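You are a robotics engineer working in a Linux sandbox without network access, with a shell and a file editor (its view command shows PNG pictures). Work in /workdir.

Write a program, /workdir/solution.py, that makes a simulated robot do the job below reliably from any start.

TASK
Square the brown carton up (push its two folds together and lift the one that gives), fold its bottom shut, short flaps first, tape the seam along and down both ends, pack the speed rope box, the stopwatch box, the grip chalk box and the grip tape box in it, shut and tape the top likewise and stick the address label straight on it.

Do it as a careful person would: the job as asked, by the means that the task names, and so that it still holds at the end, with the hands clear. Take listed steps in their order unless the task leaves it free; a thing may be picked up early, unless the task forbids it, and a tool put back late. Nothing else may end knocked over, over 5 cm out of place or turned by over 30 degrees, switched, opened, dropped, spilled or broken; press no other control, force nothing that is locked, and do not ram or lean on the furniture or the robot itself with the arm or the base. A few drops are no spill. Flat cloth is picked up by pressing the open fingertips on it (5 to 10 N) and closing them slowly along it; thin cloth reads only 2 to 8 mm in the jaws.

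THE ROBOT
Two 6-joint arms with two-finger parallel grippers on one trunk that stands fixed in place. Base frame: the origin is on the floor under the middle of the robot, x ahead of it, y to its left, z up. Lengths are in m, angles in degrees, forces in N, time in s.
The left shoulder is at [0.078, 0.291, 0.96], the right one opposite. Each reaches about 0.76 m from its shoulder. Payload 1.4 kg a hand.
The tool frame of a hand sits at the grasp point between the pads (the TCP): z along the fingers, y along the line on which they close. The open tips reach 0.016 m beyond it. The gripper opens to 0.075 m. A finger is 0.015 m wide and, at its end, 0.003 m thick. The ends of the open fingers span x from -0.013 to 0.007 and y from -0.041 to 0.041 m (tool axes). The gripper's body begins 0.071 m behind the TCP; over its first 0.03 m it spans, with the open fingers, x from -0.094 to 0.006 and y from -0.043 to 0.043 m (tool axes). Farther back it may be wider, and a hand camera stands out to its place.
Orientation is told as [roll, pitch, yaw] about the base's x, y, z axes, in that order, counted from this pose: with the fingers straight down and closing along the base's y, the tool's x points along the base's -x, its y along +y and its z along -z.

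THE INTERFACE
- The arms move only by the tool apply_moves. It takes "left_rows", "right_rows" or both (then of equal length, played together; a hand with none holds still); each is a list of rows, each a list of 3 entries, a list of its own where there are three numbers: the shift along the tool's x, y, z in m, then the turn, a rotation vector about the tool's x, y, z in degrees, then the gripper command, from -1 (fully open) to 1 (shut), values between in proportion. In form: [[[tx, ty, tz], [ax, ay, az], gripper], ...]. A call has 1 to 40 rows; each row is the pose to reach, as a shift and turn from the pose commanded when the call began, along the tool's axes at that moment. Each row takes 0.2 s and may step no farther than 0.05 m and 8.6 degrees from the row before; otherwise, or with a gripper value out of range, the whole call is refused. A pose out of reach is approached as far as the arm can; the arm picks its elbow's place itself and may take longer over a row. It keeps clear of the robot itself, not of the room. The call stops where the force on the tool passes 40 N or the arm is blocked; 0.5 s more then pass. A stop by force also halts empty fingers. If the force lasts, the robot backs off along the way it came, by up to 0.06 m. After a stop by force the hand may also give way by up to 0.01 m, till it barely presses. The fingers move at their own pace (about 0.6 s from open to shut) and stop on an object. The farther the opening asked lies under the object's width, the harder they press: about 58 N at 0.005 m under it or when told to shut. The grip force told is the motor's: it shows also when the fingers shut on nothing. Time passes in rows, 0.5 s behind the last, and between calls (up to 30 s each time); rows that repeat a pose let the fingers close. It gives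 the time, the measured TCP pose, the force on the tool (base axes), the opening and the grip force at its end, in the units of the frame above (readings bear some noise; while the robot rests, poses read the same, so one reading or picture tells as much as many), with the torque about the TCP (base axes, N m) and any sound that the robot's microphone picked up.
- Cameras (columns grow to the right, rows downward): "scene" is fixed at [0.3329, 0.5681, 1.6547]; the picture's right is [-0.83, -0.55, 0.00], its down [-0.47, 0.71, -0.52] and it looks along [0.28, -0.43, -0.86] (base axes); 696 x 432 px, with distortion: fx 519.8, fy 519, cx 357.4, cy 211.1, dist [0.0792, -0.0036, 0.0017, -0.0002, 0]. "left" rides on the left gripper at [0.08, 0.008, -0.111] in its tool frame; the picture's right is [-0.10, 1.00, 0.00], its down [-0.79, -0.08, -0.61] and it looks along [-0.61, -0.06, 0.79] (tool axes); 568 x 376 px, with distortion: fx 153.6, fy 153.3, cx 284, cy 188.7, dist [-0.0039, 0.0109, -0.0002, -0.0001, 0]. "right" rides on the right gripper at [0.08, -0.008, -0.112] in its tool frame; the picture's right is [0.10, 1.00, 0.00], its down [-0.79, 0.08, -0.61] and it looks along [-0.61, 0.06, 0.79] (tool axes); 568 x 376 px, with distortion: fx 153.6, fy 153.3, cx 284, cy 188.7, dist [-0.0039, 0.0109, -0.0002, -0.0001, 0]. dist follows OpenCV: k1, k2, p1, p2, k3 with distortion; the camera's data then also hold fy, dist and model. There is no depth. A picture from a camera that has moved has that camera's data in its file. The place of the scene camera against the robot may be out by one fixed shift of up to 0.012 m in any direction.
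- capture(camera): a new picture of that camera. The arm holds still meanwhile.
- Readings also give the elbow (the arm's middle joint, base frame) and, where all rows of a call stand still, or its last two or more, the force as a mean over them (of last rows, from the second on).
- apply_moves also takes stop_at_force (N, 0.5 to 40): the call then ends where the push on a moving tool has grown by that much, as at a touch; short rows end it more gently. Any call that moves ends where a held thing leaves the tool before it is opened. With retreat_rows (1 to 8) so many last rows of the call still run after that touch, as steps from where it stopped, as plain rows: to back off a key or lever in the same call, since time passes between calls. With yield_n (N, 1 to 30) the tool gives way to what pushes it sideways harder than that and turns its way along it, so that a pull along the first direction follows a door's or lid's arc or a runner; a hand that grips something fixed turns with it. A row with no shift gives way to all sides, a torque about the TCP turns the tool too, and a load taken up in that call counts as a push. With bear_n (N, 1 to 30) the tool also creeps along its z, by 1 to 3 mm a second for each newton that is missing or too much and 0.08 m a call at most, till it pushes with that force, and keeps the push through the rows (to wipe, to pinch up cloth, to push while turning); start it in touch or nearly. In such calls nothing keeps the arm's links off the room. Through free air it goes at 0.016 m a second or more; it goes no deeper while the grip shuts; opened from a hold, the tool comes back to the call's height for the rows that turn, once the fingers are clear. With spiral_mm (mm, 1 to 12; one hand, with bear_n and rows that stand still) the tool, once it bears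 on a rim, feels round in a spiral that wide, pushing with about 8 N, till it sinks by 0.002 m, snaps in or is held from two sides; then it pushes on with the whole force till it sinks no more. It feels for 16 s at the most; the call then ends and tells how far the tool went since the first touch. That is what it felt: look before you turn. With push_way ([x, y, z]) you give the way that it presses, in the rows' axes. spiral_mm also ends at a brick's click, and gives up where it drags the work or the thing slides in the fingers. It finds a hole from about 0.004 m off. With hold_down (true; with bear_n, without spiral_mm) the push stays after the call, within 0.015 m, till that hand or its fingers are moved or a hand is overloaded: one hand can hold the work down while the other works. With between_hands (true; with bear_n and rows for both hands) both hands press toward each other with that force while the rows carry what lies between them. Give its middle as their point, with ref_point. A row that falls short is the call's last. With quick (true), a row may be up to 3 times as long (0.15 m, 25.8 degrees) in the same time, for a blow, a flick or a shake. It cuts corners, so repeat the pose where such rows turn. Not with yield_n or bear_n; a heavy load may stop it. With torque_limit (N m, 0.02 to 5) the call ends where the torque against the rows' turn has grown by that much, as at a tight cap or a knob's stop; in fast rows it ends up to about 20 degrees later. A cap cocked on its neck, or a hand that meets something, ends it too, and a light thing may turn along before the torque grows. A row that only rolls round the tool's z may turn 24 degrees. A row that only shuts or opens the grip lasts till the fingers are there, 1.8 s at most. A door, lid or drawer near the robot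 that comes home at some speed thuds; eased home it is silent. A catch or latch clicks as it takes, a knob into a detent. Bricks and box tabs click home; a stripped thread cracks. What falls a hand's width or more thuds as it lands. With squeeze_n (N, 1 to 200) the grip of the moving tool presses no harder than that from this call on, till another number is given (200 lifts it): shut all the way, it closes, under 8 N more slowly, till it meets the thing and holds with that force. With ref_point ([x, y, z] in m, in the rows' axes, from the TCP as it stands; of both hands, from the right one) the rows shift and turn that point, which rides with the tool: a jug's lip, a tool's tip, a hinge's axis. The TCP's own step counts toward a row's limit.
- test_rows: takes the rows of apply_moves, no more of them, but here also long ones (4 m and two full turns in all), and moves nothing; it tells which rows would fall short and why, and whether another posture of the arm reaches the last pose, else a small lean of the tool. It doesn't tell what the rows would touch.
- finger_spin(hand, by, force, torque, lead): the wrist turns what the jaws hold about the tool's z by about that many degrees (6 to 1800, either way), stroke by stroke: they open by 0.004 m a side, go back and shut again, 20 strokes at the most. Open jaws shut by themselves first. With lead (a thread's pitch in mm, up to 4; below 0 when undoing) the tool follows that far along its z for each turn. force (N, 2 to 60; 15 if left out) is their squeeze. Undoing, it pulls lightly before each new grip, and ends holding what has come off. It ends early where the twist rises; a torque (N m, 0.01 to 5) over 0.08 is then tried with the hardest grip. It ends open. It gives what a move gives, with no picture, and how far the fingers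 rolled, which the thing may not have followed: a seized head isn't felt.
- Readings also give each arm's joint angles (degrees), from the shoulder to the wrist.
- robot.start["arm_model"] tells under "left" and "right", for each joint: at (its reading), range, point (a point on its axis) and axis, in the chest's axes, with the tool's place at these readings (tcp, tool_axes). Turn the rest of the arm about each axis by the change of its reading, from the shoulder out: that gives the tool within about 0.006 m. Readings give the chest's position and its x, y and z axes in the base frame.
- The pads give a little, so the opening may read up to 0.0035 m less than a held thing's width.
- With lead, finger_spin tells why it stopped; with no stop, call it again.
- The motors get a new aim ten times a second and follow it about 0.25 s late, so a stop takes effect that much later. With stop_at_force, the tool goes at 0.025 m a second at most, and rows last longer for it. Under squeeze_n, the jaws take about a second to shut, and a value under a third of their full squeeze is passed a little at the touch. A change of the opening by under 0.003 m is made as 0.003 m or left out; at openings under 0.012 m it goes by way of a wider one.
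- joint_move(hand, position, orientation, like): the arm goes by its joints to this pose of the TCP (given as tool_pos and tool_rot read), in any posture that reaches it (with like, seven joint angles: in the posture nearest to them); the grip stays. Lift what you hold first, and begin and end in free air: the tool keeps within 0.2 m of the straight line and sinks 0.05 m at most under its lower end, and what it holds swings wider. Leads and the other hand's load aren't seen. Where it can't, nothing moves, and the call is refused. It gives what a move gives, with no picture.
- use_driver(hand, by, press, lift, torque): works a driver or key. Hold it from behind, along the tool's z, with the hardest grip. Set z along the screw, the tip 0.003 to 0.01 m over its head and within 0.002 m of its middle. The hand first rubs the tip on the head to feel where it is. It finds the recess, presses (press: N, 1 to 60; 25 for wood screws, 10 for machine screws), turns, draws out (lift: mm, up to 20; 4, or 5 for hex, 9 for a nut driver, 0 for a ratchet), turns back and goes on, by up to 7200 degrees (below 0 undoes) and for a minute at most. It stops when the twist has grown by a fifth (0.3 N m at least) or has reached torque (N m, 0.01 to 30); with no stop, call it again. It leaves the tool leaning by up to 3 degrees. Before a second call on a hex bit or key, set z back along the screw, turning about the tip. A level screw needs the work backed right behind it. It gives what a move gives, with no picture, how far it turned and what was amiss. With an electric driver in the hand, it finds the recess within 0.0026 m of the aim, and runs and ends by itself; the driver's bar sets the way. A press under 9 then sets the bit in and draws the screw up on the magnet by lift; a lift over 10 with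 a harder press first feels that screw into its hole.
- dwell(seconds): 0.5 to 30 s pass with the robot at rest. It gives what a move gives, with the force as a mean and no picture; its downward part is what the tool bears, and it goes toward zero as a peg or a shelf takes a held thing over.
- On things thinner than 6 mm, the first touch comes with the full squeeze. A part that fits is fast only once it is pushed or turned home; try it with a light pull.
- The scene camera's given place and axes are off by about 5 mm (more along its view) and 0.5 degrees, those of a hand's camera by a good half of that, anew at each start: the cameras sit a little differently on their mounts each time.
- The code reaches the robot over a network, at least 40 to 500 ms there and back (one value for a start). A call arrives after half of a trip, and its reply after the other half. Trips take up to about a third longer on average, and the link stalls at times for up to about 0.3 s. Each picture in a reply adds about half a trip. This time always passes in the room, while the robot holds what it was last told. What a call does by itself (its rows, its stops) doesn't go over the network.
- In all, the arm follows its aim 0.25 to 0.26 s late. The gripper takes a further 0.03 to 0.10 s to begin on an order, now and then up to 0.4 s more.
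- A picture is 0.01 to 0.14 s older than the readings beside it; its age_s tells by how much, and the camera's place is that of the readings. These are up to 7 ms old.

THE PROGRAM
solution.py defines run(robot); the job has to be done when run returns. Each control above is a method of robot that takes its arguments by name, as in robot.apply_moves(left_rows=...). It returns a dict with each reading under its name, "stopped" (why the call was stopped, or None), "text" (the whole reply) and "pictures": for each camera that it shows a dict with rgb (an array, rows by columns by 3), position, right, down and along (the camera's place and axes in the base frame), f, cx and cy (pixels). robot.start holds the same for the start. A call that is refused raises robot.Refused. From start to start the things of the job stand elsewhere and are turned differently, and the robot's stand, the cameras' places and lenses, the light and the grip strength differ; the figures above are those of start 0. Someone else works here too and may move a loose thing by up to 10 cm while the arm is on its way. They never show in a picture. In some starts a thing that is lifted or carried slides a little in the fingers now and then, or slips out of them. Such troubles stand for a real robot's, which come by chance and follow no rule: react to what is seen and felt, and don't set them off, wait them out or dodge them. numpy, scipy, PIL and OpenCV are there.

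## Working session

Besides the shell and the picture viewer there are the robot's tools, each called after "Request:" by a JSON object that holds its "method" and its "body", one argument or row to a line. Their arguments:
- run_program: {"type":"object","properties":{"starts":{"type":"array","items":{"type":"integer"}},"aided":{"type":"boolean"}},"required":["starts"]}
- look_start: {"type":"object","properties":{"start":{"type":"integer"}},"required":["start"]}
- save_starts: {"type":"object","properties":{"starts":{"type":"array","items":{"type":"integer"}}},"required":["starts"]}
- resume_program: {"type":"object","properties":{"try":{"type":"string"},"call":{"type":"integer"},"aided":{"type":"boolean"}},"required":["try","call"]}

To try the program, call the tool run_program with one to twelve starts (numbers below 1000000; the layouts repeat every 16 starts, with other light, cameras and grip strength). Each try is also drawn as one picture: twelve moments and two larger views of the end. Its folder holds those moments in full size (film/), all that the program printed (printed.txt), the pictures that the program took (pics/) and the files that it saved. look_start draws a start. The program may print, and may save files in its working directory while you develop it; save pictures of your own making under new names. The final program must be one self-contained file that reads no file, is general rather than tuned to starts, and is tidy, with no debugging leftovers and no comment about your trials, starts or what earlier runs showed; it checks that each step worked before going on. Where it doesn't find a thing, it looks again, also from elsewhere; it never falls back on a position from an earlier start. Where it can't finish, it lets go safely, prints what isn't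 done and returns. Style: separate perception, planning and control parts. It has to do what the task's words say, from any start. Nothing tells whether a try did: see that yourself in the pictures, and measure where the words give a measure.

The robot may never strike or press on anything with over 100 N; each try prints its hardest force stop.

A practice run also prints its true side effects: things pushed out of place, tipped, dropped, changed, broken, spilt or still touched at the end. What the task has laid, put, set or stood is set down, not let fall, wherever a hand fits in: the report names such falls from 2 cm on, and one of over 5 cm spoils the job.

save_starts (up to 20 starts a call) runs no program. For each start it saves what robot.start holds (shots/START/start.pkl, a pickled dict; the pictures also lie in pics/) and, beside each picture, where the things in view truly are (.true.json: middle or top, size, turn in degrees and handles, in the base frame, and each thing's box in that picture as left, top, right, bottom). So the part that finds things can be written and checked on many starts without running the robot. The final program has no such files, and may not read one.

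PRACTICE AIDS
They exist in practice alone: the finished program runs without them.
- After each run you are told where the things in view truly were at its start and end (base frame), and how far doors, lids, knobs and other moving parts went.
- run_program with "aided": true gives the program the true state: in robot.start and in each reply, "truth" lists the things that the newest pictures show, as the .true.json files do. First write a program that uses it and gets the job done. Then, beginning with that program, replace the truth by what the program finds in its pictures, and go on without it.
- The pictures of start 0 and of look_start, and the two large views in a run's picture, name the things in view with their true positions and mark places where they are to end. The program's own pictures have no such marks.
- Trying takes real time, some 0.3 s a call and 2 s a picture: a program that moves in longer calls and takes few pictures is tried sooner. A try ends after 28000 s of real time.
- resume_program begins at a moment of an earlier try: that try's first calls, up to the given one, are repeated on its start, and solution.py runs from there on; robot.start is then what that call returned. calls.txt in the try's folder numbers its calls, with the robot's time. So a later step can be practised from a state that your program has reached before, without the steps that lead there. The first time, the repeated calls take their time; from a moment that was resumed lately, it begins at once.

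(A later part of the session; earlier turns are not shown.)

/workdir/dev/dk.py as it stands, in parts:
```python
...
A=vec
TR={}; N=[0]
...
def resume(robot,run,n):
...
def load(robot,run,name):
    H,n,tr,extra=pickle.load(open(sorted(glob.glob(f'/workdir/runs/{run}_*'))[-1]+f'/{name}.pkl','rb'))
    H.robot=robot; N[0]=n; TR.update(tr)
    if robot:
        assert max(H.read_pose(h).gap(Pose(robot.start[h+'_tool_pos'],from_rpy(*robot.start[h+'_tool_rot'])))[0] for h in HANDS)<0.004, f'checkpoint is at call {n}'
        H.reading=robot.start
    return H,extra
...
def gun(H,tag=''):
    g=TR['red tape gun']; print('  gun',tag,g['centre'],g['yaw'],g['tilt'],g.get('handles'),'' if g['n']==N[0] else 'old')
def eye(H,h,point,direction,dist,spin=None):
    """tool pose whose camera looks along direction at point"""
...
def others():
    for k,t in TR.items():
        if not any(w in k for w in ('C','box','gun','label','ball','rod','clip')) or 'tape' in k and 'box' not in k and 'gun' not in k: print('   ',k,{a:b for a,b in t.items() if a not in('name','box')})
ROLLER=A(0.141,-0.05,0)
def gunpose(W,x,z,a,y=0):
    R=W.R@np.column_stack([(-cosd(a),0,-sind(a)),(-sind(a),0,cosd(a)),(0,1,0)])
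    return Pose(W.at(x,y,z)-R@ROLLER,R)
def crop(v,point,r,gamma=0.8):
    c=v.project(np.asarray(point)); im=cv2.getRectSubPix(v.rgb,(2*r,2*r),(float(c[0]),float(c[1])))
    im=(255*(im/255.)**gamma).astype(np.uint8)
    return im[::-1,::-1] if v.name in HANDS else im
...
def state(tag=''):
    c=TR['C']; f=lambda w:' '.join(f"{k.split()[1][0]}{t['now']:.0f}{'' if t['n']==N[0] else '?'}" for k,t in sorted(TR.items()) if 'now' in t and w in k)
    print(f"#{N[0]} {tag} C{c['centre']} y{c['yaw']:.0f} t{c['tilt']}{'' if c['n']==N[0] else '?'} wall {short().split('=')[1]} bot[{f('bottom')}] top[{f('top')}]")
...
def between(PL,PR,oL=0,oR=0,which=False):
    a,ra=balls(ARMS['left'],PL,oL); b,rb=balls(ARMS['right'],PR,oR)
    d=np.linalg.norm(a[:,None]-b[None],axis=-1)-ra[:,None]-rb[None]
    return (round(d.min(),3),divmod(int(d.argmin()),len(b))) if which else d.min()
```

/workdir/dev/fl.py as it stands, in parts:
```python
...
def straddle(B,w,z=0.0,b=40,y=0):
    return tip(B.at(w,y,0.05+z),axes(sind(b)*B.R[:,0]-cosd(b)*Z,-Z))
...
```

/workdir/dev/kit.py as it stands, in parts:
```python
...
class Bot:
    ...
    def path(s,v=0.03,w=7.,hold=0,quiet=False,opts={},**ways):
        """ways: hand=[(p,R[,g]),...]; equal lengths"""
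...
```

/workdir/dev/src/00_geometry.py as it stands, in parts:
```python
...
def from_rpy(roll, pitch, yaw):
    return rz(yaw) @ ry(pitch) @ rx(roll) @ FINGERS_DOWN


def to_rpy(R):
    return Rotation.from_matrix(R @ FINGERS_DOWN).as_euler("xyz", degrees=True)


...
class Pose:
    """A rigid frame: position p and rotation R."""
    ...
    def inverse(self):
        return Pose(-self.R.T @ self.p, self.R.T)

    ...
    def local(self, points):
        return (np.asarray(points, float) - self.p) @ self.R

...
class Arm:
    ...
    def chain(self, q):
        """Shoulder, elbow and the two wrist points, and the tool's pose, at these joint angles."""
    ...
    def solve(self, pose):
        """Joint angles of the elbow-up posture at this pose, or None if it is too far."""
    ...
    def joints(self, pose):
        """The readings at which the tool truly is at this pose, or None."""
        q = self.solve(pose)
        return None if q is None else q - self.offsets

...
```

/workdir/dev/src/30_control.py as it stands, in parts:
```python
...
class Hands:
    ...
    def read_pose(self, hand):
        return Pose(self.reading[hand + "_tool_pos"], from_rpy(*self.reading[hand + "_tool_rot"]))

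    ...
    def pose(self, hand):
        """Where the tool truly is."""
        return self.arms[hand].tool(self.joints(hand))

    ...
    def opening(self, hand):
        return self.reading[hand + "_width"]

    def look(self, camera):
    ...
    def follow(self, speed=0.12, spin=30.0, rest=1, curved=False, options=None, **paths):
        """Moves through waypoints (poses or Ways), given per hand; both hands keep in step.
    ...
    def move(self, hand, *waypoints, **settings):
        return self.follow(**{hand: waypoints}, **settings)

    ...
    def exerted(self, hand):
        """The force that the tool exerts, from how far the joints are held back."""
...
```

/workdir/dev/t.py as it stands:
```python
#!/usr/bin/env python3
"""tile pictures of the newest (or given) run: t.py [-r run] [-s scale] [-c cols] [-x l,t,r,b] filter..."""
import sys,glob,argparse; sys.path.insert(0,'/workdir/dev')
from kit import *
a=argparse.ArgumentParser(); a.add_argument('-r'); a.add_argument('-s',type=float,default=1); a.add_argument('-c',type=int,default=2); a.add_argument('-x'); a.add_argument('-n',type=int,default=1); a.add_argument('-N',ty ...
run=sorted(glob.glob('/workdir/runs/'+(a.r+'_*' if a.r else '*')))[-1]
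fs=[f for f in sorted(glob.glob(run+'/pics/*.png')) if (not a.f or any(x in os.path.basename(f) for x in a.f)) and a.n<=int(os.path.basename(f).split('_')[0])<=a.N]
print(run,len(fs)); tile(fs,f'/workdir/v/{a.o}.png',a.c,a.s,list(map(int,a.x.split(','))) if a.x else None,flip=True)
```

Request:
{"method": "resume_program", "body": {
  "try": "051_start9",
  "call": 233,
  "aided": true
}}

```text
start 9: the program ran to its end; ended at 497 s after 37 calls; force stops 0; side effects: pp carton back bottom is still touched; pp carton front bottom is still touched; pp gun is still touched; picture: runs/052_start9/film.png
truly, at the start (base frame, m): brown carton middle [0.385, 0.005, 0.724], turned -90.0 degrees; speed rope box middle [0.447, 0.346, 0.738], turned 101.0 degrees; brown carton inside top [0.343, 0.005, 0.8], turned -90.0 degrees; stopwatch box middle [0.315, 0.2, 0.734], turned 3.0 degrees; grip chalk box middle [0.476, 0.181, 0.738], turned 15.0 degrees; grip tape box middle [0.598, 0.126, 0.737], turned -85.0 degrees; address label middle [0.586, -0.26, 0.795], turned -90.0 degrees; red tape gun middle [0.414, -0.426, 0.749], turned 10.0 degrees; brown carton left bottom flap middle [0.303, 0.03, 0.73], turned to 0.0 degrees (shut 90.0, open 0.0); brown carton left wall middle [0.385, 0.03, 0.73], turned to 2.0 degrees (shut 90.0, open 0.0); brown carton front bottom flap middle [0.299, 0.005, 0.724], turned to 0.0 degrees (shut 90.0, open 0.0); brown carton left top flap middle [0.467, 0.03, 0.73], turned to 0.0 degrees (shut 90.0, open 0.0); brown carton front top flap middle [0.471, 0.005, 0.724], turned to 0.0 degrees (shut 90.0, open 0.0); brown carton right bottom flap middle [0.303, -0.17, 0.726], turned to -0.0 degrees (shut 90.0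, open 0.0); game ball middle [0.305, -0.715, 0.733], turned 90.0 degrees; brown carton right wall middle [0.385, -0.17, 0.726], turned to 2.0 degrees (shut 90.0, open 0.0)
truly, at the end (base frame, m): brown carton middle [0.374, -0.081, 0.848], turned -61.0 degrees; speed rope box middle [0.447, 0.346, 0.738], turned 101.0 degrees; brown carton inside top [0.441, -0.043, 0.891], turned -61.0 degrees; stopwatch box middle [0.315, 0.2, 0.734], turned 3.0 degrees; grip chalk box middle [0.476, 0.181, 0.738], turned 15.0 degrees; grip tape box middle [0.598, 0.126, 0.737], turned -85.0 degrees; brown carton left bottom flap middle [0.41, 0.011, 0.891], turned to 90.0 degrees (shut 90.0, open 0.0); brown carton left wall middle [0.393, 0.044, 0.846], turned to 88.6 degrees (shut 90.0, open 0.0); brown carton front bottom flap middle [0.407, -0.061, 0.896], turned to 90.3 degrees (shut 90.0, open 0.0); brown carton back bottom flap middle [0.476, -0.027, 0.896], turned to 90.3 degrees (shut 90.0, open 0.0); red tape gun middle [0.467, -0.147, 1.022], turned -77.0 degrees; brown carton back wall middle [0.51, -0.009, 0.848], turned to 91.4 degrees (shut 90.0, open 0.0); brown carton left top flap middle [0.394, 0.042, 0.763], turned to 0.0 degrees (shut 90.0, open 0.0); brown carton front top flap middle [0.375, -0.083, 0.762], turned to -0.7 degrees (shut 90.0, open 0.0); brown carton back top flap middle [0.51, -0.012, 0.762], turned to 2.1 degrees (shut 90.0, open 0.0); brown carton right wall middle [0.492, -0.134, 0.851], turned to 88.6 degrees (shut 90.0, open 0.0)
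truly, parts that move: brown carton left bottom flap turns from 90 (shut) to 0 (open) degrees: 0 at the start, 0 to 90 on the way, 90 at the end; brown carton left wall turns from 90 (shut) to 0 (open) degrees: 2 at the start, 2 to 89.5 on the way, 88.6 at the end; brown carton front bottom flap turns from 90 (shut) to 0 (open) degrees: 0 at the start, 0 to 90.3 on the way, 90.3 at the end; brown carton left top flap turns from 90 (shut) to 0 (open) degrees: 0 at the start, 0 to 0 on the way, 0 at the end; brown carton front top flap turns from 90 (shut) to 0 (open) degrees: 0 at the start, -0.7 to 1.4 on the way, -0.7 at the end; brown carton right bottom flap turns from 90 (shut) to 0 (open) degrees: -0 at the start, -0 to 90 on the way, 90 at the end; brown carton right wall turns from 90 (shut) to 0 (open) degrees: 2 at the start, 2 to 89.5 on the way, 88.6 at the end; brown carton back bottom flap turns from 90 (shut) to 0 (open) degrees: 30 at the start, 30 to 90.3 on the way, 90.3 at the end
  gun  [0.421, -0.441, 0.749] 59.0 0 [[0.387, -0.529, 0.749]] 
  gun  [0.42, -0.439, 0.872] 58.0 0 [[0.385, -0.528, 0.872]] 
[ 0.4208 -0.4389  0.8719]
#252 straddle C[0.377, -0.084, 0.846] y-61 t90 wall 88.6 bot[b90 f90 l90 r90] top[b2 f-1 l0 r0?]
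      F [[0.5, -0.4, -21.2], [0.0, -0.3, -0.5]] err [[-12.0, 6.0, -9.0], [1.0, 1.0, 4.0]]
#256 (-0.125, -0.05, 95, (0, 0)) C[0.377, -0.084, 0.846] y-61 t90 wall 88.6 bot[b90 f90 l90 r90?] top[b2 f-1 l0 r0?]
      F [[0.4, -0.4, -21.1], [0.3, 0.2, -1.1]] err [[-12.0, 6.0, -8.0], [4.0, -1.0, 5.0]]
     roller by arm [-0.1285 -0.0077 -0.0452]
   !! 258 apply_moves None ['heard: rip']
#259 (-0.115, -0.05, 95, (6, 0)) C[0.377, -0.084, 0.846] y-61 t90 wall 88.6 bot[b90 f90 l90 r90?] top[b2 f-1 l0 r0?]
      F [[1.9, -3.0, -21.5], [-4.0, 5.8, -1.4]] err [[-10.0, 4.0, -4.0], [-3.0, 3.0, 1.0]]
     roller by arm [-0.1048  0.0016 -0.0472]
   !! 261 apply_moves None ['heard: rip']
#262 (-0.115, -0.005, 95, (6, 0)) C[0.377, -0.084, 0.846] y-61 t90 wall 88.6 bot[b90 f90 l90 r90?] top[b2 f-1 l0 r0?]
      F [[2.0, -3.2, -21.8], [-5.9, 5.0, -0.2]] err [[-10.0, 4.0, -4.0], [-2.0, 3.0, -3.0]]
     roller by arm [-0.1048  0.0022 -0.0056]
#266 (-0.1, 0.012, 85, (2, -6)) C[0.377, -0.084, 0.846] y-61 t90 wall 88.6 bot[b90 f90 l90 r90?] top[b2 f-1 l0 r0?]
      F [[1.0, -1.7, -22.0], [-4.2, 2.5, 0.6]] err [[-11.0, 8.0, -8.0], [-9.0, -10.0, -47.0]]
     roller by arm [-0.1056  0.0444 -0.0318]
#269 (-0.04, 0.012, 75, (2, -6)) C[0.374, -0.081, 0.848] y-61 t90 wall 88.6 bot[b90 f90 l90 r90?] top[b2 f-1 l0 r0?]
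      F [[1.6, -2.7, -23.3], [-4.3, 7.7, -2.5]] err [[-13.0, 12.0, -8.0], [2.0, -33.0, -41.0]]
     roller by arm [-0.0958  0.0472 -0.0208]
```

View /workdir/v/a.png

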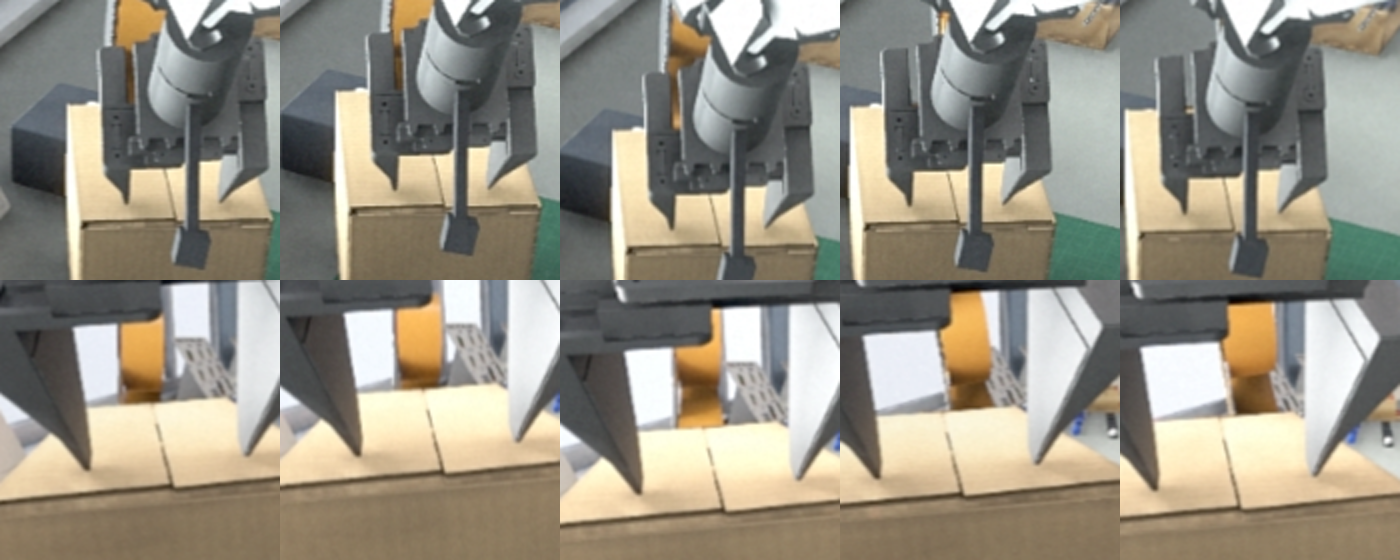

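```bash
cd /workdir && cat > /tmp/a.py <<'EOF'
import sys; sys.path.insert(0,'/workdir/dev')
from fl import *
for n in (254,257,258,260,261,263,264,265,267,268):
    H=resume(None,'052',n); h='right'; q=H.joints(h)
    print(n,'q',np.round(q),'dq',np.round(q-H.aim[h],1),'cmd-q',np.round(H.arms[h].solve(H.sent[h])-q,1),'ft',H.reading['right_ft_force'],H.reading['right_moment'],H.opening(h)); gun(H)
EOF
python3 /tmp/a.py
```

```text
254 q [ -1.   6. 103.   2.  61.  -8.] dq [ 0.1 -0.1 -0.1 -1.4 -0.1 -0.2] cmd-q [ 0.4 -2.9 -0.  -6.3 -1.5 -0.7] ft [7.9, -1.5, -0.6] [0.05, 0.17, -0.07] 0.0217
  gun  [0.556, -0.245, 1.007] 69.0 95 [[0.544, -0.239, 1.102]] 
257 q [  4.   4. 111.  -4.  65.  -6.] dq [-0.2  0.1 -0.1 -1.5 -0.2  0.3] cmd-q [ 0.7 -3.  -0.  -6.4  0.5  0.3] ft [8.7, -1.2, -1.7] [-0.02, 0.17, 0.05] 0.0217
  gun  [0.54, -0.216, 0.986] 73.0 94 [[0.529, -0.21, 1.08]] 
258 q [  5.   2. 112.  -3.  65.  -4.] dq [-0.4  0.  -0.1  0.3 -2.   1.3] cmd-q [ 3.2 -2.6  0.5  1.2 -8.5  8.7] ft [11.3, -6.6, -2.1] [-1.05, -0.71, -0.03] 0.0217
  gun  [0.529, -0.206, 0.982] 87.0 93 [[0.52, -0.202, 1.077]] 
260 q [  5.   2. 112.  -3.  65.  -4.] dq [-0.4  0.  -0.1  0.3 -2.   1.3] cmd-q [ 3.2 -2.6  0.5  1.2 -8.5  8.7] ft [11.3, -6.6, -2.1] [-1.05, -0.71, -0.03] 0.0217
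  gun  [0.528, -0.206, 0.982] 87.0 93 [[0.52, -0.202, 1.077]] 
261 q [  5.   2. 103.   8.  66.  -4.] dq [-0.2  0.4 -0.2  0.4 -1.5  1.3] cmd-q [ 3.  -3.1 -1.9  1.1 -9.   8.7] ft [3.2, -7.1, -8.9] [-1.09, -0.8, 0.01] 0.0217
  gun  [0.528, -0.206, 1.023] 92.0 93 [[0.52, -0.201, 1.117]] 
263 q [  5.   2. 103.   8.  66.  -4.] dq [-0.2  0.4 -0.2  0.4 -1.5  1.3] cmd-q [ 3.  -3.1 -1.9  1.1 -9.   8.7] ft [3.2, -7.1, -8.9] [-1.09, -0.8, 0.01] 0.0217
  gun  [0.528, -0.206, 1.023] 92.0 93 [[0.52, -0.201, 1.118]] 
264 q [ 10.   0. 103.  14.  74.  -9.] dq [ 0.1  1.4  1.   3.8  0.5 -0.9] cmd-q [ 1.9 -2.7 -2.  -0.6 -3.8  3.7] ft [4.1, -3.9, -8.1] [-0.38, -0.5, 0.05] 0.0217
  gun  [0.509, -0.201, 1.012] -144.0 87 [[0.505, -0.183, 1.105]] 
265 q [ 16.  -1. 105.  16.  82. -13.] dq [-0.3  2.   1.7  5.3  1.4 -1.9] cmd-q [ 1.5 -2.5 -0.2 -1.4 -2.4  2.6] ft [8.5, -1.0, -2.1] [-0.25, -0.36, 0.14] 0.0217
  gun  [0.494, -0.191, 1.005] -102.0 84 [[0.489, -0.161, 1.095]] 
267 q [ 16.  -1. 105.  16.  82. -13.] dq [-0.3  2.   1.7  5.3  1.4 -1.9] cmd-q [ 1.5 -2.5 -0.2 -1.4 -2.4  2.6] ft [8.5, -1.0, -2.1] [-0.25, -0.36, 0.14] 0.0217
  gun  [0.494, -0.191, 1.005] -102.0 84 [[0.489, -0.161, 1.095]] 
268 q [ 35.  -3. 107.  14. 107. -19.] dq [-1.5  1.8  1.8  4.9  4.5 -5.6] cmd-q [ 2.7 -0.4 -2.  -5.6 -6.   7. ] ft [0.6, -9.4, -5.4] [-0.88, -0.56, 0.35] 0.0217
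  gun  [0.467, -0.147, 1.022] -77.0 84 [[0.45, -0.094, 1.099]] 
```

```bash
cd /workdir
cat >> dev/fl.py <<'EOF'
class Taper:
    def __init__(s,H,B,heading):
        s.H=H; s.W=Pose(B.at(0,0,0.05),rz(heading)); s.V=[]; s.hold=22
    def step(s,x,z,a,f=(0,0),look=True,y=0,**k):
        H,W=s.H,s.W; F=W.R@A(f[0],0,f[1])
        w=dict(right=[Way(gunpose(W,x,z,a,y)@GR,push=F,at=GR.local(ROLLER))])
        if s.hold: w['left']=[Way(push=-s.hold*Z-0.5*f[0]*W.R[:,0])]
        H.follow(**w,**{'speed':0.04,'rest':3 if look else 0,**k})
        if look: s.see((x,z,a,f))
    def see(s,tag):
        H,W=s.H,s.W; G=H.pose('right')@GR.inverse(); s.V.append(H.look('left')); s.V.append(H.look('scene')); state(tag); s.V[-1].c=s.V[-2].c=G.at(ROLLER)
        g=TR['red tape gun']; print('     roller by arm',np.round(W.local(G.at(ROLLER))*1e3),'gun true-arm',np.round((g['centre']-G.p)@W.R*1e3),'F',np.round(H.exerted('right')@W.R,1)); others()
    def tile(s,r=70): tile([crop(v,v.c,r) for v in s.V[1::2]+s.V[::2]],'/workdir/v/a.png',len(s.V)//2,130/r)
EOF
cat > solution.py <<'EOF'
import sys; sys.path.insert(0,'/workdir/dev')
from fl import *
def run(robot):
    H=resume(robot,'052',263)
    B=Pose((0.442,-0.047,0.846),rz(-61)); T=Taper(H,B,119); st=T.step
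    st(-0.115,0.0,95,(1,0),False); st(-0.112,0.024,90,look=False); st(-0.09,0.022,85); st(-0.09,0.012,85,(0,-5)); st(-0.04,0.012,80,(1,-5)); st(0.0,0.012,80,(1,-5))
    T.tile()
EOF
python3 dev/mock.py
```

```text
mock ok, calls 277 clock 499.6
```

Request:
{"method": "resume_program", "body": {
  "try": "052_start9",
  "call": 263,
  "aided": true
}}

```text
start 9: the program ran to its end; ended at 503 s after 14 calls; force stops 0; side effects: pp carton back bottom is still touched; pp carton front bottom is still touched; pp gun is still touched; picture: runs/053_start9/film.png
truly, at the start (base frame, m): brown carton middle [0.385, 0.005, 0.724], turned -90.0 degrees; speed rope box middle [0.447, 0.346, 0.738], turned 101.0 degrees; brown carton inside top [0.343, 0.005, 0.8], turned -90.0 degrees; stopwatch box middle [0.315, 0.2, 0.734], turned 3.0 degrees; grip chalk box middle [0.476, 0.181, 0.738], turned 15.0 degrees; grip tape box middle [0.598, 0.126, 0.737], turned -85.0 degrees; address label middle [0.586, -0.26, 0.795], turned -90.0 degrees; red tape gun middle [0.414, -0.426, 0.749], turned 10.0 degrees; brown carton left bottom flap middle [0.303, 0.03, 0.73], turned to 0.0 degrees (shut 90.0, open 0.0); brown carton left wall middle [0.385, 0.03, 0.73], turned to 2.0 degrees (shut 90.0, open 0.0); brown carton front bottom flap middle [0.299, 0.005, 0.724], turned to 0.0 degrees (shut 90.0, open 0.0); brown carton left top flap middle [0.467, 0.03, 0.73], turned to 0.0 degrees (shut 90.0, open 0.0); brown carton front top flap middle [0.471, 0.005, 0.724], turned to 0.0 degrees (shut 90.0, open 0.0); brown carton right bottom flap middle [0.303, -0.17, 0.726], turned to -0.0 degrees (shut 90.0, open 0.0); game ball middle [0.305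, -0.715, 0.733], turned 90.0 degrees; brown carton right wall middle [0.385, -0.17, 0.726], turned to 2.0 degrees (shut 90.0, open 0.0)
truly, at the end (base frame, m): brown carton middle [0.377, -0.084, 0.846], turned -61.0 degrees; speed rope box middle [0.447, 0.346, 0.738], turned 101.0 degrees; brown carton inside top [0.444, -0.047, 0.888], turned -61.0 degrees; stopwatch box middle [0.315, 0.2, 0.734], turned 3.0 degrees; grip chalk box middle [0.476, 0.181, 0.738], turned 15.0 degrees; grip tape box middle [0.598, 0.126, 0.737], turned -85.0 degrees; brown carton left bottom flap middle [0.413, 0.007, 0.89], turned to 90.1 degrees (shut 90.0, open 0.0); brown carton left wall middle [0.395, 0.041, 0.846], turned to 88.6 degrees (shut 90.0, open 0.0); brown carton front bottom flap middle [0.41, -0.066, 0.894], turned to 90.3 degrees (shut 90.0, open 0.0); brown carton back bottom flap middle [0.479, -0.031, 0.894], turned to 90.3 degrees (shut 90.0, open 0.0); red tape gun middle [0.452, -0.072, 1.056], turned -56.0 degrees; brown carton back wall middle [0.512, -0.012, 0.846], turned to 91.4 degrees (shut 90.0, open 0.0); brown carton left top flap middle [0.395, 0.041, 0.763], turned to 0.0 degrees (shut 90.0, open 0.0); brown carton front top flap middle [0.376, -0.085, 0.76], turned to -0.8 degrees (shut 90.0, open 0.0); brown carton back top flap middle [0.511, -0.013, 0.76], turned to 2.2 degrees (shut 90.0, open 0.0); carton leaflet middle [0.754, 0.06, 0.853], turned -90.0 degrees
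truly, parts that move: brown carton left bottom flap turns from 90 (shut) to 0 (open) degrees: 0 at the start, 0 to 90.1 on the way, 90.1 at the end; brown carton left wall turns from 90 (shut) to 0 (open) degrees: 2 at the start, 2 to 88.6 on the way, 88.6 at the end; brown carton front bottom flap turns from 90 (shut) to 0 (open) degrees: 0 at the start, 0 to 90.3 on the way, 90.3 at the end; brown carton left top flap turns from 90 (shut) to 0 (open) degrees: 0 at the start, 0 to 0 on the way, 0 at the end; brown carton front top flap turns from 90 (shut) to 0 (open) degrees: 0 at the start, -0.8 to 1.4 on the way, -0.8 at the end; brown carton right bottom flap turns from 90 (shut) to 0 (open) degrees: -0 at the start, -0 to 90.1 on the way, 90.1 at the end; brown carton right wall turns from 90 (shut) to 0 (open) degrees: 2 at the start, 2 to 88.6 on the way, 88.6 at the end; brown carton back bottom flap turns from 90 (shut) to 0 (open) degrees: 48.1 at the start, 48.1 to 90.3 on the way, 90.3 at the end
#268 (-0.09, 0.022, 85, (0, 0)) C[0.377, -0.084, 0.846] y-61 t90 wall 88.6 bot[b90 f90 l90 r90] top[b2 f-1 l0 r0?]
     roller by arm [-94. -11.  29.] gun true-arm [-3.  4. -2.] F [ 0.1  2.  -0.5]
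   !! 269 apply_moves None ['heard: rip']
#271 (-0.09, 0.012, 85, (0, -5)) C[0.377, -0.084, 0.846] y-61 t90 wall 88.6 bot[b90 f90 l90 r90] top[b2 f-1 l0 r0?]
     roller by arm [-92.   0.  11.] gun true-arm [-4.  3.  2.] F [ 0.2  0.5 -4.1]
   !! 272 apply_moves None ['heard: rip']
#274 (-0.04, 0.012, 80, (1, -5)) C[0.377, -0.084, 0.846] y-61 t90 wall 88.6 bot[b90 f90 l90 r90] top[b2 f-1 l0 r0?]
     roller by arm [-33.   2.  13.] gun true-arm [-4.  3. -0.] F [ 0.7 -1.9 -5.2]
   !! 275 apply_moves None ['heard: rip']
#277 (0.0, 0.012, 80, (1, -5)) C[0.377, -0.084, 0.846] y-61 t90 wall 88.6 bot[b90 f90 l90 r90] top[b2 f-1 l0 r0?]
     roller by arm [ 6.  0. 13.] gun true-arm [-6.  3. -0.] F [ 0.8 -1.4 -5.1]
```

View /workdir/v/a.png

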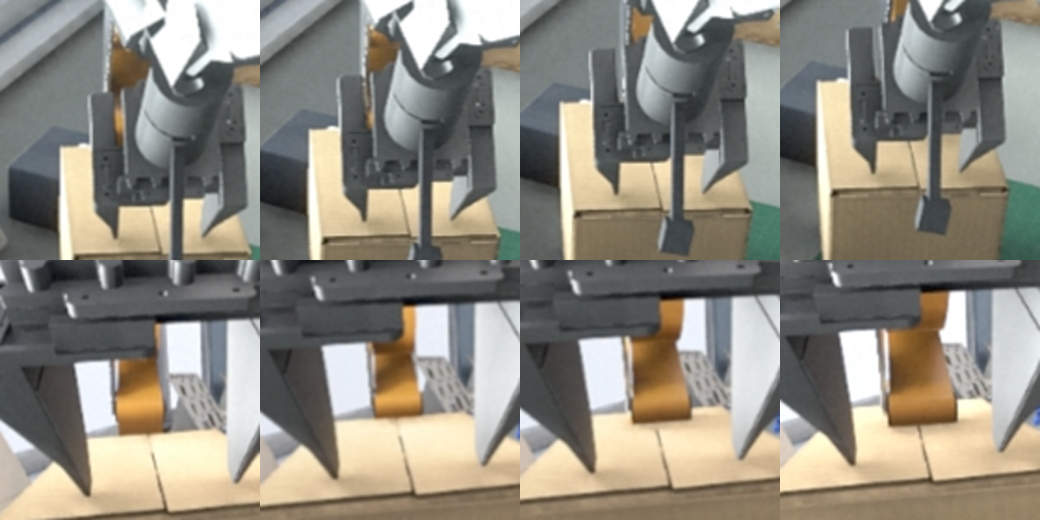

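```bash
cd /workdir && cat > solution.py <<'EOF'
import sys; sys.path.insert(0,'/workdir/dev')
from fl import *
def run(robot):
    H=resume(robot,'053',277)
    B=Pose((0.444,-0.047,0.846),rz(-61)); T=Taper(H,B,119); st=T.step; T.hold=0
    H.move('left',Way(push=FREE),straddle(B,-0.09,0.04),speed=0.05,rest=3); T.see('lifted')
    H.move('left',Pose(A(0.50,0.33,0.93),from_rpy(-62,-10,0)@rz(0)),curved=True); T.see('away')
    st(0.05,0.012,60,(1,-5),False); st(0.085,0.012,45,(1,-5)); st(0.095,0.012,40,(0,-1),False); st(0.122,0.008,35,look=False); st(0.122,-0.01,32); st(0.113,-0.015,30); st(0.112,-0.055,30)
    T.tile(60)
EOF
python3 dev/mock.py
```

```text
#280 lifted C[0.377, -0.084, 0.846] y-61 t90? wall 88.6 bot[b90? f90? l90? r90?] top[b2? f-1? l0? r0?]
     roller by arm [ 7.  2. 13.] gun true-arm [-6.  3. -0.] F [ 0.8 -1.4 -5.1]

irect_stdout(out): runpy.run_path('/workdir/solution.py')['run'](m)
                                          ~~~~~~~~~~~~~~~~~~~~~~~~~~~~~~~~~~~~~~~~~~~~~^^^
  File "/workdir/solution.py", line 7, in run
    H.move('left',Pose(A(0.50,0.33,0.93),from_rpy(-62,-10,0)@rz(0)),curved=True); T.see('away')
    ~~~~~~^^^^^^^^^^^^^^^^^^^^^^^^^^^^^^^^^^^^^^^^^^^^^^^^^^^^^^^^^^^^^^^^^^^^^^
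  File "/workdir/dev/src/30_control.py", line 166, in move
    return self.follow(**{hand: waypoints}, **settings)
           ~~~~~~~~~~~^^^^^^^^^^^^^^^^^^^^^^^^^^^^^^^^^
  File "/workdir/dev/src/30_control.py", line 145, in follow
    q = self.reach(hand, pose) if way.pose else q_before
        ~~~~~~~~~~^^^^^^^^^^^^
  File "/workdir/dev/src/30_control.py", line 162, in reach
    raise Failed(f"the {hand} hand cannot reach {np.round(pose.p, 3).tolist()}")
sol.Failed: the left hand cannot reach [0.5, 0.33, 0.93]
```

```bash
cd /workdir && sed -i "s/Pose(A(0.50,0.33,0.93),from_rpy(-62,-10,0)@rz(0))/eye(H,'left',A(0.42,0,0.88),A(-0.1,-0.3,-0.12),0.3)/" solution.py && python3 dev/mock.py && python3 -c "
import sys; sys.path.insert(0,'dev')
from fl import *
H=resume(None,'053',277); L=eye(H,'left',A(0.42,0,0.88),A(-0.1,-0.3,-0.12),0.3); print(L.p,to_rpy(L.R))
B=Pose((0.442,-0.049,0.846),rz(-61)); W=Pose(B.at(0,0,0.05),rz(119))
for x,z,a in ((0.05,0.012,55),(0.103,0.012,45),(0.115,0,35),(0.115,-0.05,30),(0.115,-0.05,60)):
    P=gunpose(W,x,z,a)@GR; print(x,z,a,P.p,between(L,P,0.075,0.02,True))
"
```

```text
mock ok, calls 298 clock 526.5
[0.4687 0.1432 0.9318] [  15.0739  -30.9085 -117.687 ]
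0.05 0.012 55 [0.3797 0.0758 1.0932] (np.float64(0.053), (9, 20))
0.103 0.012 45 [0.339  0.1491 1.0749] (np.float64(0.021), (1, 8))
0.115 0 35 [0.3201 0.1834 1.0395] (np.float64(0.012), (1, 9))
0.115 -0.05 30 [0.3143 0.1938 0.9761] (np.float64(0.063), (15, 21))
0.115 -0.05 60 [0.3561 0.1183 1.0383] (np.float64(0.02), (9, 20))
```

```bash
cd /workdir && sed -i "s/A(-0.1,-0.3,-0.12),0.3)/A(-0.08,-0.36,-0.13),0.39)/" solution.py && python3 dev/mock.py && python3 -c "
import sys; sys.path.insert(0,'dev')
from fl import *
H=resume(None,'053',277); L=eye(H,'left',A(0.42,0,0.88),A(-0.08,-0.36,-0.13),0.39); print(L.p,to_rpy(L.R))
B=Pose((0.442,-0.049,0.846),rz(-61)); W=Pose(B.at(0,0,0.05),rz(119))
for x,z,a in ((0.05,0.012,55),(0.103,0.012,45),(0.115,0,35),(0.115,-0.05,30),(0.115,-0.05,60)):
    P=gunpose(W,x,z,a)@GR; print(x,z,a,P.p,between(L,P,0.075,0.02,True))
"
```

```text
mock ok, calls 298 clock 526.7
[0.4728 0.2314 0.9582] [  20.91    -31.2691 -116.562 ]
0.05 0.012 55 [0.3797 0.0758 1.0932] (np.float64(0.115), (2, 8))
0.103 0.012 45 [0.339  0.1491 1.0749] (np.float64(0.06), (1, 8))
0.115 0 35 [0.3201 0.1834 1.0395] (np.float64(0.053), (1, 9))
0.115 -0.05 30 [0.3143 0.1938 0.9761] (np.float64(0.074), (15, 21))
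0.115 -0.05 60 [0.3561 0.1183 1.0383] (np.float64(0.085), (9, 20))
```

Request:
{"method": "resume_program", "body": {
  "try": "053_start9",
  "call": 277,
  "aided": true
}}

```text
start 9: the program ran to its end; ended at 533 s after 24 calls; force stops 0; side effects: pp gun is still touched; picture: runs/054_start9/film.png
truly, at the start (base frame, m): brown carton middle [0.385, 0.005, 0.724], turned -90.0 degrees; speed rope box middle [0.447, 0.346, 0.738], turned 101.0 degrees; brown carton inside top [0.343, 0.005, 0.8], turned -90.0 degrees; stopwatch box middle [0.315, 0.2, 0.734], turned 3.0 degrees; grip chalk box middle [0.476, 0.181, 0.738], turned 15.0 degrees; grip tape box middle [0.598, 0.126, 0.737], turned -85.0 degrees; address label middle [0.586, -0.26, 0.795], turned -90.0 degrees; red tape gun middle [0.414, -0.426, 0.749], turned 10.0 degrees; brown carton left bottom flap middle [0.303, 0.03, 0.73], turned to 0.0 degrees (shut 90.0, open 0.0); brown carton left wall middle [0.385, 0.03, 0.73], turned to 2.0 degrees (shut 90.0, open 0.0); brown carton front bottom flap middle [0.299, 0.005, 0.724], turned to 0.0 degrees (shut 90.0, open 0.0); brown carton left top flap middle [0.467, 0.03, 0.73], turned to 0.0 degrees (shut 90.0, open 0.0); brown carton front top flap middle [0.471, 0.005, 0.724], turned to 0.0 degrees (shut 90.0, open 0.0); brown carton right bottom flap middle [0.303, -0.17, 0.726], turned to -0.0 degrees (shut 90.0, open 0.0); game ball middle [0.305, -0.715, 0.733], turned 90.0 degrees; brown carton right wall middle [0.385, -0.17, 0.726], turned to 2.0 degrees (shut 90.0, open 0.0)
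truly, at the end (base frame, m): brown carton middle [0.375, -0.085, 0.846], turned -61.0 degrees; speed rope box middle [0.447, 0.346, 0.738], turned 101.0 degrees; brown carton inside top [0.442, -0.047, 0.888], turned -61.0 degrees; stopwatch box middle [0.315, 0.2, 0.734], turned 3.0 degrees; grip chalk box middle [0.476, 0.181, 0.738], turned 15.0 degrees; grip tape box middle [0.598, 0.126, 0.737], turned -85.0 degrees; address label middle [0.586, -0.26, 0.795], turned -90.0 degrees; red tape gun middle [0.347, 0.11, 0.999], turned -64.0 degrees; brown carton left wall middle [0.393, 0.04, 0.846], turned to 88.6 degrees (shut 90.0, open 0.0); brown carton left bottom flap middle [0.411, 0.006, 0.89], turned to 90.0 degrees (shut 90.0, open 0.0); brown carton back bottom flap middle [0.478, -0.031, 0.894], turned to 90.3 degrees (shut 90.0, open 0.0); brown carton back wall middle [0.511, -0.013, 0.846], turned to 91.4 degrees (shut 90.0, open 0.0); brown carton front bottom flap middle [0.409, -0.066, 0.894], turned to 90.3 degrees (shut 90.0, open 0.0); brown carton left top flap middle [0.393, 0.04, 0.764], turned to 0.0 degrees (shut 90.0, open 0.0); brown carton back top flap middle [0.51, -0.013, 0.76], turned to 1.0 degrees (shut 90.0, open 0.0); brown carton front top flap middle [0.376, -0.085, 0.76], turned to 0.4 degrees (shut 90.0, open 0.0)
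truly, parts that move: brown carton left bottom flap turns from 90 (shut) to 0 (open) degrees: 0 at the start, 0 to 90.1 on the way, 90 at the end; brown carton left wall turns from 90 (shut) to 0 (open) degrees: 2 at the start, 2 to 88.6 on the way, 88.6 at the end; brown carton front bottom flap turns from 90 (shut) to 0 (open) degrees: 0 at the start, 0 to 90.3 on the way, 90.3 at the end; brown carton left top flap turns from 90 (shut) to 0 (open) degrees: 0 at the start, 0 to 0 on the way, 0 at the end; brown carton front top flap turns from 90 (shut) to 0 (open) degrees: 0 at the start, -0.9 to 0.4 on the way, 0.4 at the end; brown carton right bottom flap turns from 90 (shut) to 0 (open) degrees: -0 at the start, -0 to -0 on the way, -0 at the end; brown carton right wall turns from 90 (shut) to 0 (open) degrees: 2 at the start, 2 to 88.6 on the way, 88.6 at the end; brown carton back bottom flap turns from 90 (shut) to 0 (open) degrees: 90.3 at the start, 90.3 to 90.3 on the way, 90.3 at the end
. ]
    carton leaflet {'centre': [0.754, 0.06, 0.853], 'size': [0.42, 0.193, 0.265], 'yaw': -90.0, 'tilt': 0, 'foot_top_z': [0.72, 0.985], 'n': 280}
#283 away C[0.377, -0.084, 0.846] y-61 t90 wall 88.6 bot[b90 f90 l90 r90?] top[b2 f-1? l0 r0?]
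     roller by arm [ 7.  2. 13.] gun true-arm [-5.  3. -1.] F [ 0.9 -1.5 -5.1]
    carton leaflet {'centre': [0.754, 0.06, 0.853], 'size': [0.42, 0.193, 0.265], 'yaw': -90.0, 'tilt': 0, 'foot_top_z': [0.72, 0.985], 'n': 283}
   !! 284 apply_moves None ['heard: rip, rip']
   !! 285 apply_moves None ['heard: rip']
#287 (0.085, 0.012, 45, (1, -5)) C[0.376, -0.085, 0.846] y-61 t90 wall 88.6 bot[b90 f90 l90 r90?] top[b2 f-1? l0 r0?]
     roller by arm [97. -9. 11.] gun true-arm [-8. -0. -0.] F [ 1.4 -1.  -5.8]
    carton leaflet {'centre': [0.754, 0.06, 0.853], 'size': [0.42, 0.193, 0.265], 'yaw': -90.0, 'tilt': 0, 'foot_top_z': [0.72, 0.985], 'n': 287}
   !! 289 apply_moves None ['right hand out of reach, approached as far as the arm can: row 3 (row 3: the arm would meet the other arm; short by 0.003 m and 1.0 degrees)']
   !! 291 apply_moves None ['right hand out of reach, approached as far as the arm can: row 1 (row 1: the arm would meet the other arm; short by 0.006 m and 2.0 degrees)']
#294 (0.122, -0.01, 32, (0, 0)) C[0.376, -0.085, 0.846] y-61 t90 wall 88.6 bot[b90 f90 l90 r90?] top[b2 f-1? l0 r0?]
     roller by arm [100.   1.  10.] gun true-arm [-7. -1. -0.] F [ 0.6 -0.4 -4.8]
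    carton leaflet {'centre': [0.754, 0.06, 0.853], 'size': [0.42, 0.193, 0.265], 'yaw': -90.0, 'tilt': 0, 'foot_top_z': [0.72, 0.985], 'n': 294}
   !! 295 apply_moves None ['right hand out of reach, approached as far as the arm can: row 2 (row 2: the arm would meet the other arm; short by 0.005 m and 1.0 degrees)']
#298 (0.113, -0.015, 30, (0, 0)) C[0.376, -0.085, 0.846] y-61 t90 wall 88.6 bot[b90 f90 l90 r90?] top[b2 f-1? l0 r0?]
     roller by arm [104.  -4.  10.] gun true-arm [-7. -1.  1.] F [ 0.5 -0.2 -5.1]
    carton leaflet {'centre': [0.754, 0.06, 0.853], 'size': [0.42, 0.193, 0.265], 'yaw': -90.0, 'tilt': 0, 'foot_top_z': [0.72, 0.985], 'n': 298}
   !! 299 apply_moves None ['heard: rip, rip']
#301 (0.112, -0.055, 30, (0, 0)) C[0.375, -0.085, 0.846] y-61 t90 wall 88.6 bot[b90 f90 l90 r90?] top[b1 f0 l0 r0?]
     roller by arm [78. 18.  4.] gun true-arm [-9. -2.  4.] F [  0.7  -1.1 -12.1]
    carton leaflet {'centre': [0.754, 0.06, 0.853], 'size': [0.42, 0.193, 0.265], 'yaw': -90.0, 'tilt': 0, 'foot_top_z': [0.72, 0.985], 'n': 298}
```

```bash
cd /workdir && cat > /tmp/a.py <<'EOF'
import sys,re; sys.path.insert(0,'/workdir/dev')
from fl import *
from collections import Counter
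D=pickle.load(open('/workdir/runs/044_start9/probe.pkl','rb'))
L0=Pose(A(0.42,0.2,0.98),from_rpy(-20,-25,0)); R0=Pose(A(0.42,-0.28,0.98),from_rpy(20,-25,0))
ok=[];no=[]
for ps,t in D:
    m=re.findall(r'(left|right) hand would fall short: row (\d+)',t)
    f={h:int(k)-1 for h,k in m}
    for h in HANDS:
        k=f.get(h); P=ps[h][25 if k is None else k]
        (ok if k is None else no).append(between(*((P,R0) if h=='left' else (L0,P)),.075,.075,True))
print(np.percentile([o[0] for o in ok],[0,1,5,25]),Counter(o[1] for o in ok if o[0]<0).most_common(8))
print(np.percentile([o[0] for o in no],[0,5,50,95,100]),Counter(o[1] for o in no).most_common(8))
print([t for _,t in D if 'short' in t][0])
H=resume(None,'054',289)
for h in HANDS: print(H.joints(h),np.round(H.arms[h].chain(H.joints(h))[0],3).tolist(),H.sent[h].p)
print(between(H.read_pose('left'),H.read_pose('right'),.075,.02,True))
EOF
python3 /tmp/a.py
```

```text
[-0.018   0.015   0.0379  0.085 ] [((19, 9), 1), ((21, 9), 1), ((21, 8), 1), ((19, 12), 1)]
[0.016 0.075 0.157 0.243 0.289] [((21, 20), 31), ((9, 18), 23), ((15, 20), 20), ((19, 20), 20), ((9, 20), 18), ((8, 18), 11), ((12, 20), 11), ((19, 8), 10)]
left hand would fall short: row 19 (row 19: the arm would meet the other arm; short by 0.004 m and 0.0 degrees; another posture of the arm reaches the last pose)
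[   1.1   21.2   86.4   63.7   56.7 -104. ] [[0.08, 0.3, 0.96], [0.175, 0.298, 1.206], [0.427, 0.293, 1.189], [0.438, 0.293, 1.116]] [0.4734 0.2353 0.9549]
[ 76.9  32.9  77.4   6.1 152.3 -33.1] [[0.065, -0.281, 0.96], [0.097, -0.141, 1.182], [0.154, 0.103, 1.153], [0.169, 0.168, 1.12]] [0.3176 0.1807 1.0698]
(np.float64(0.056), (1, 9))
```

```bash
cd /workdir && python3 dev/t.py -s 1 -c 2 -n 296 && ls runs/054_start9/film | head -20
```

```text
/workdir/runs/054_start9 13
00_487s.png
01_503s.png
02_503s.png
03_508s.png
04_512s.png
05_520s.png
06_520s.png
07_526s.png
08_529s.png
09_533s.png
10_533s.png
11_533s.png
```

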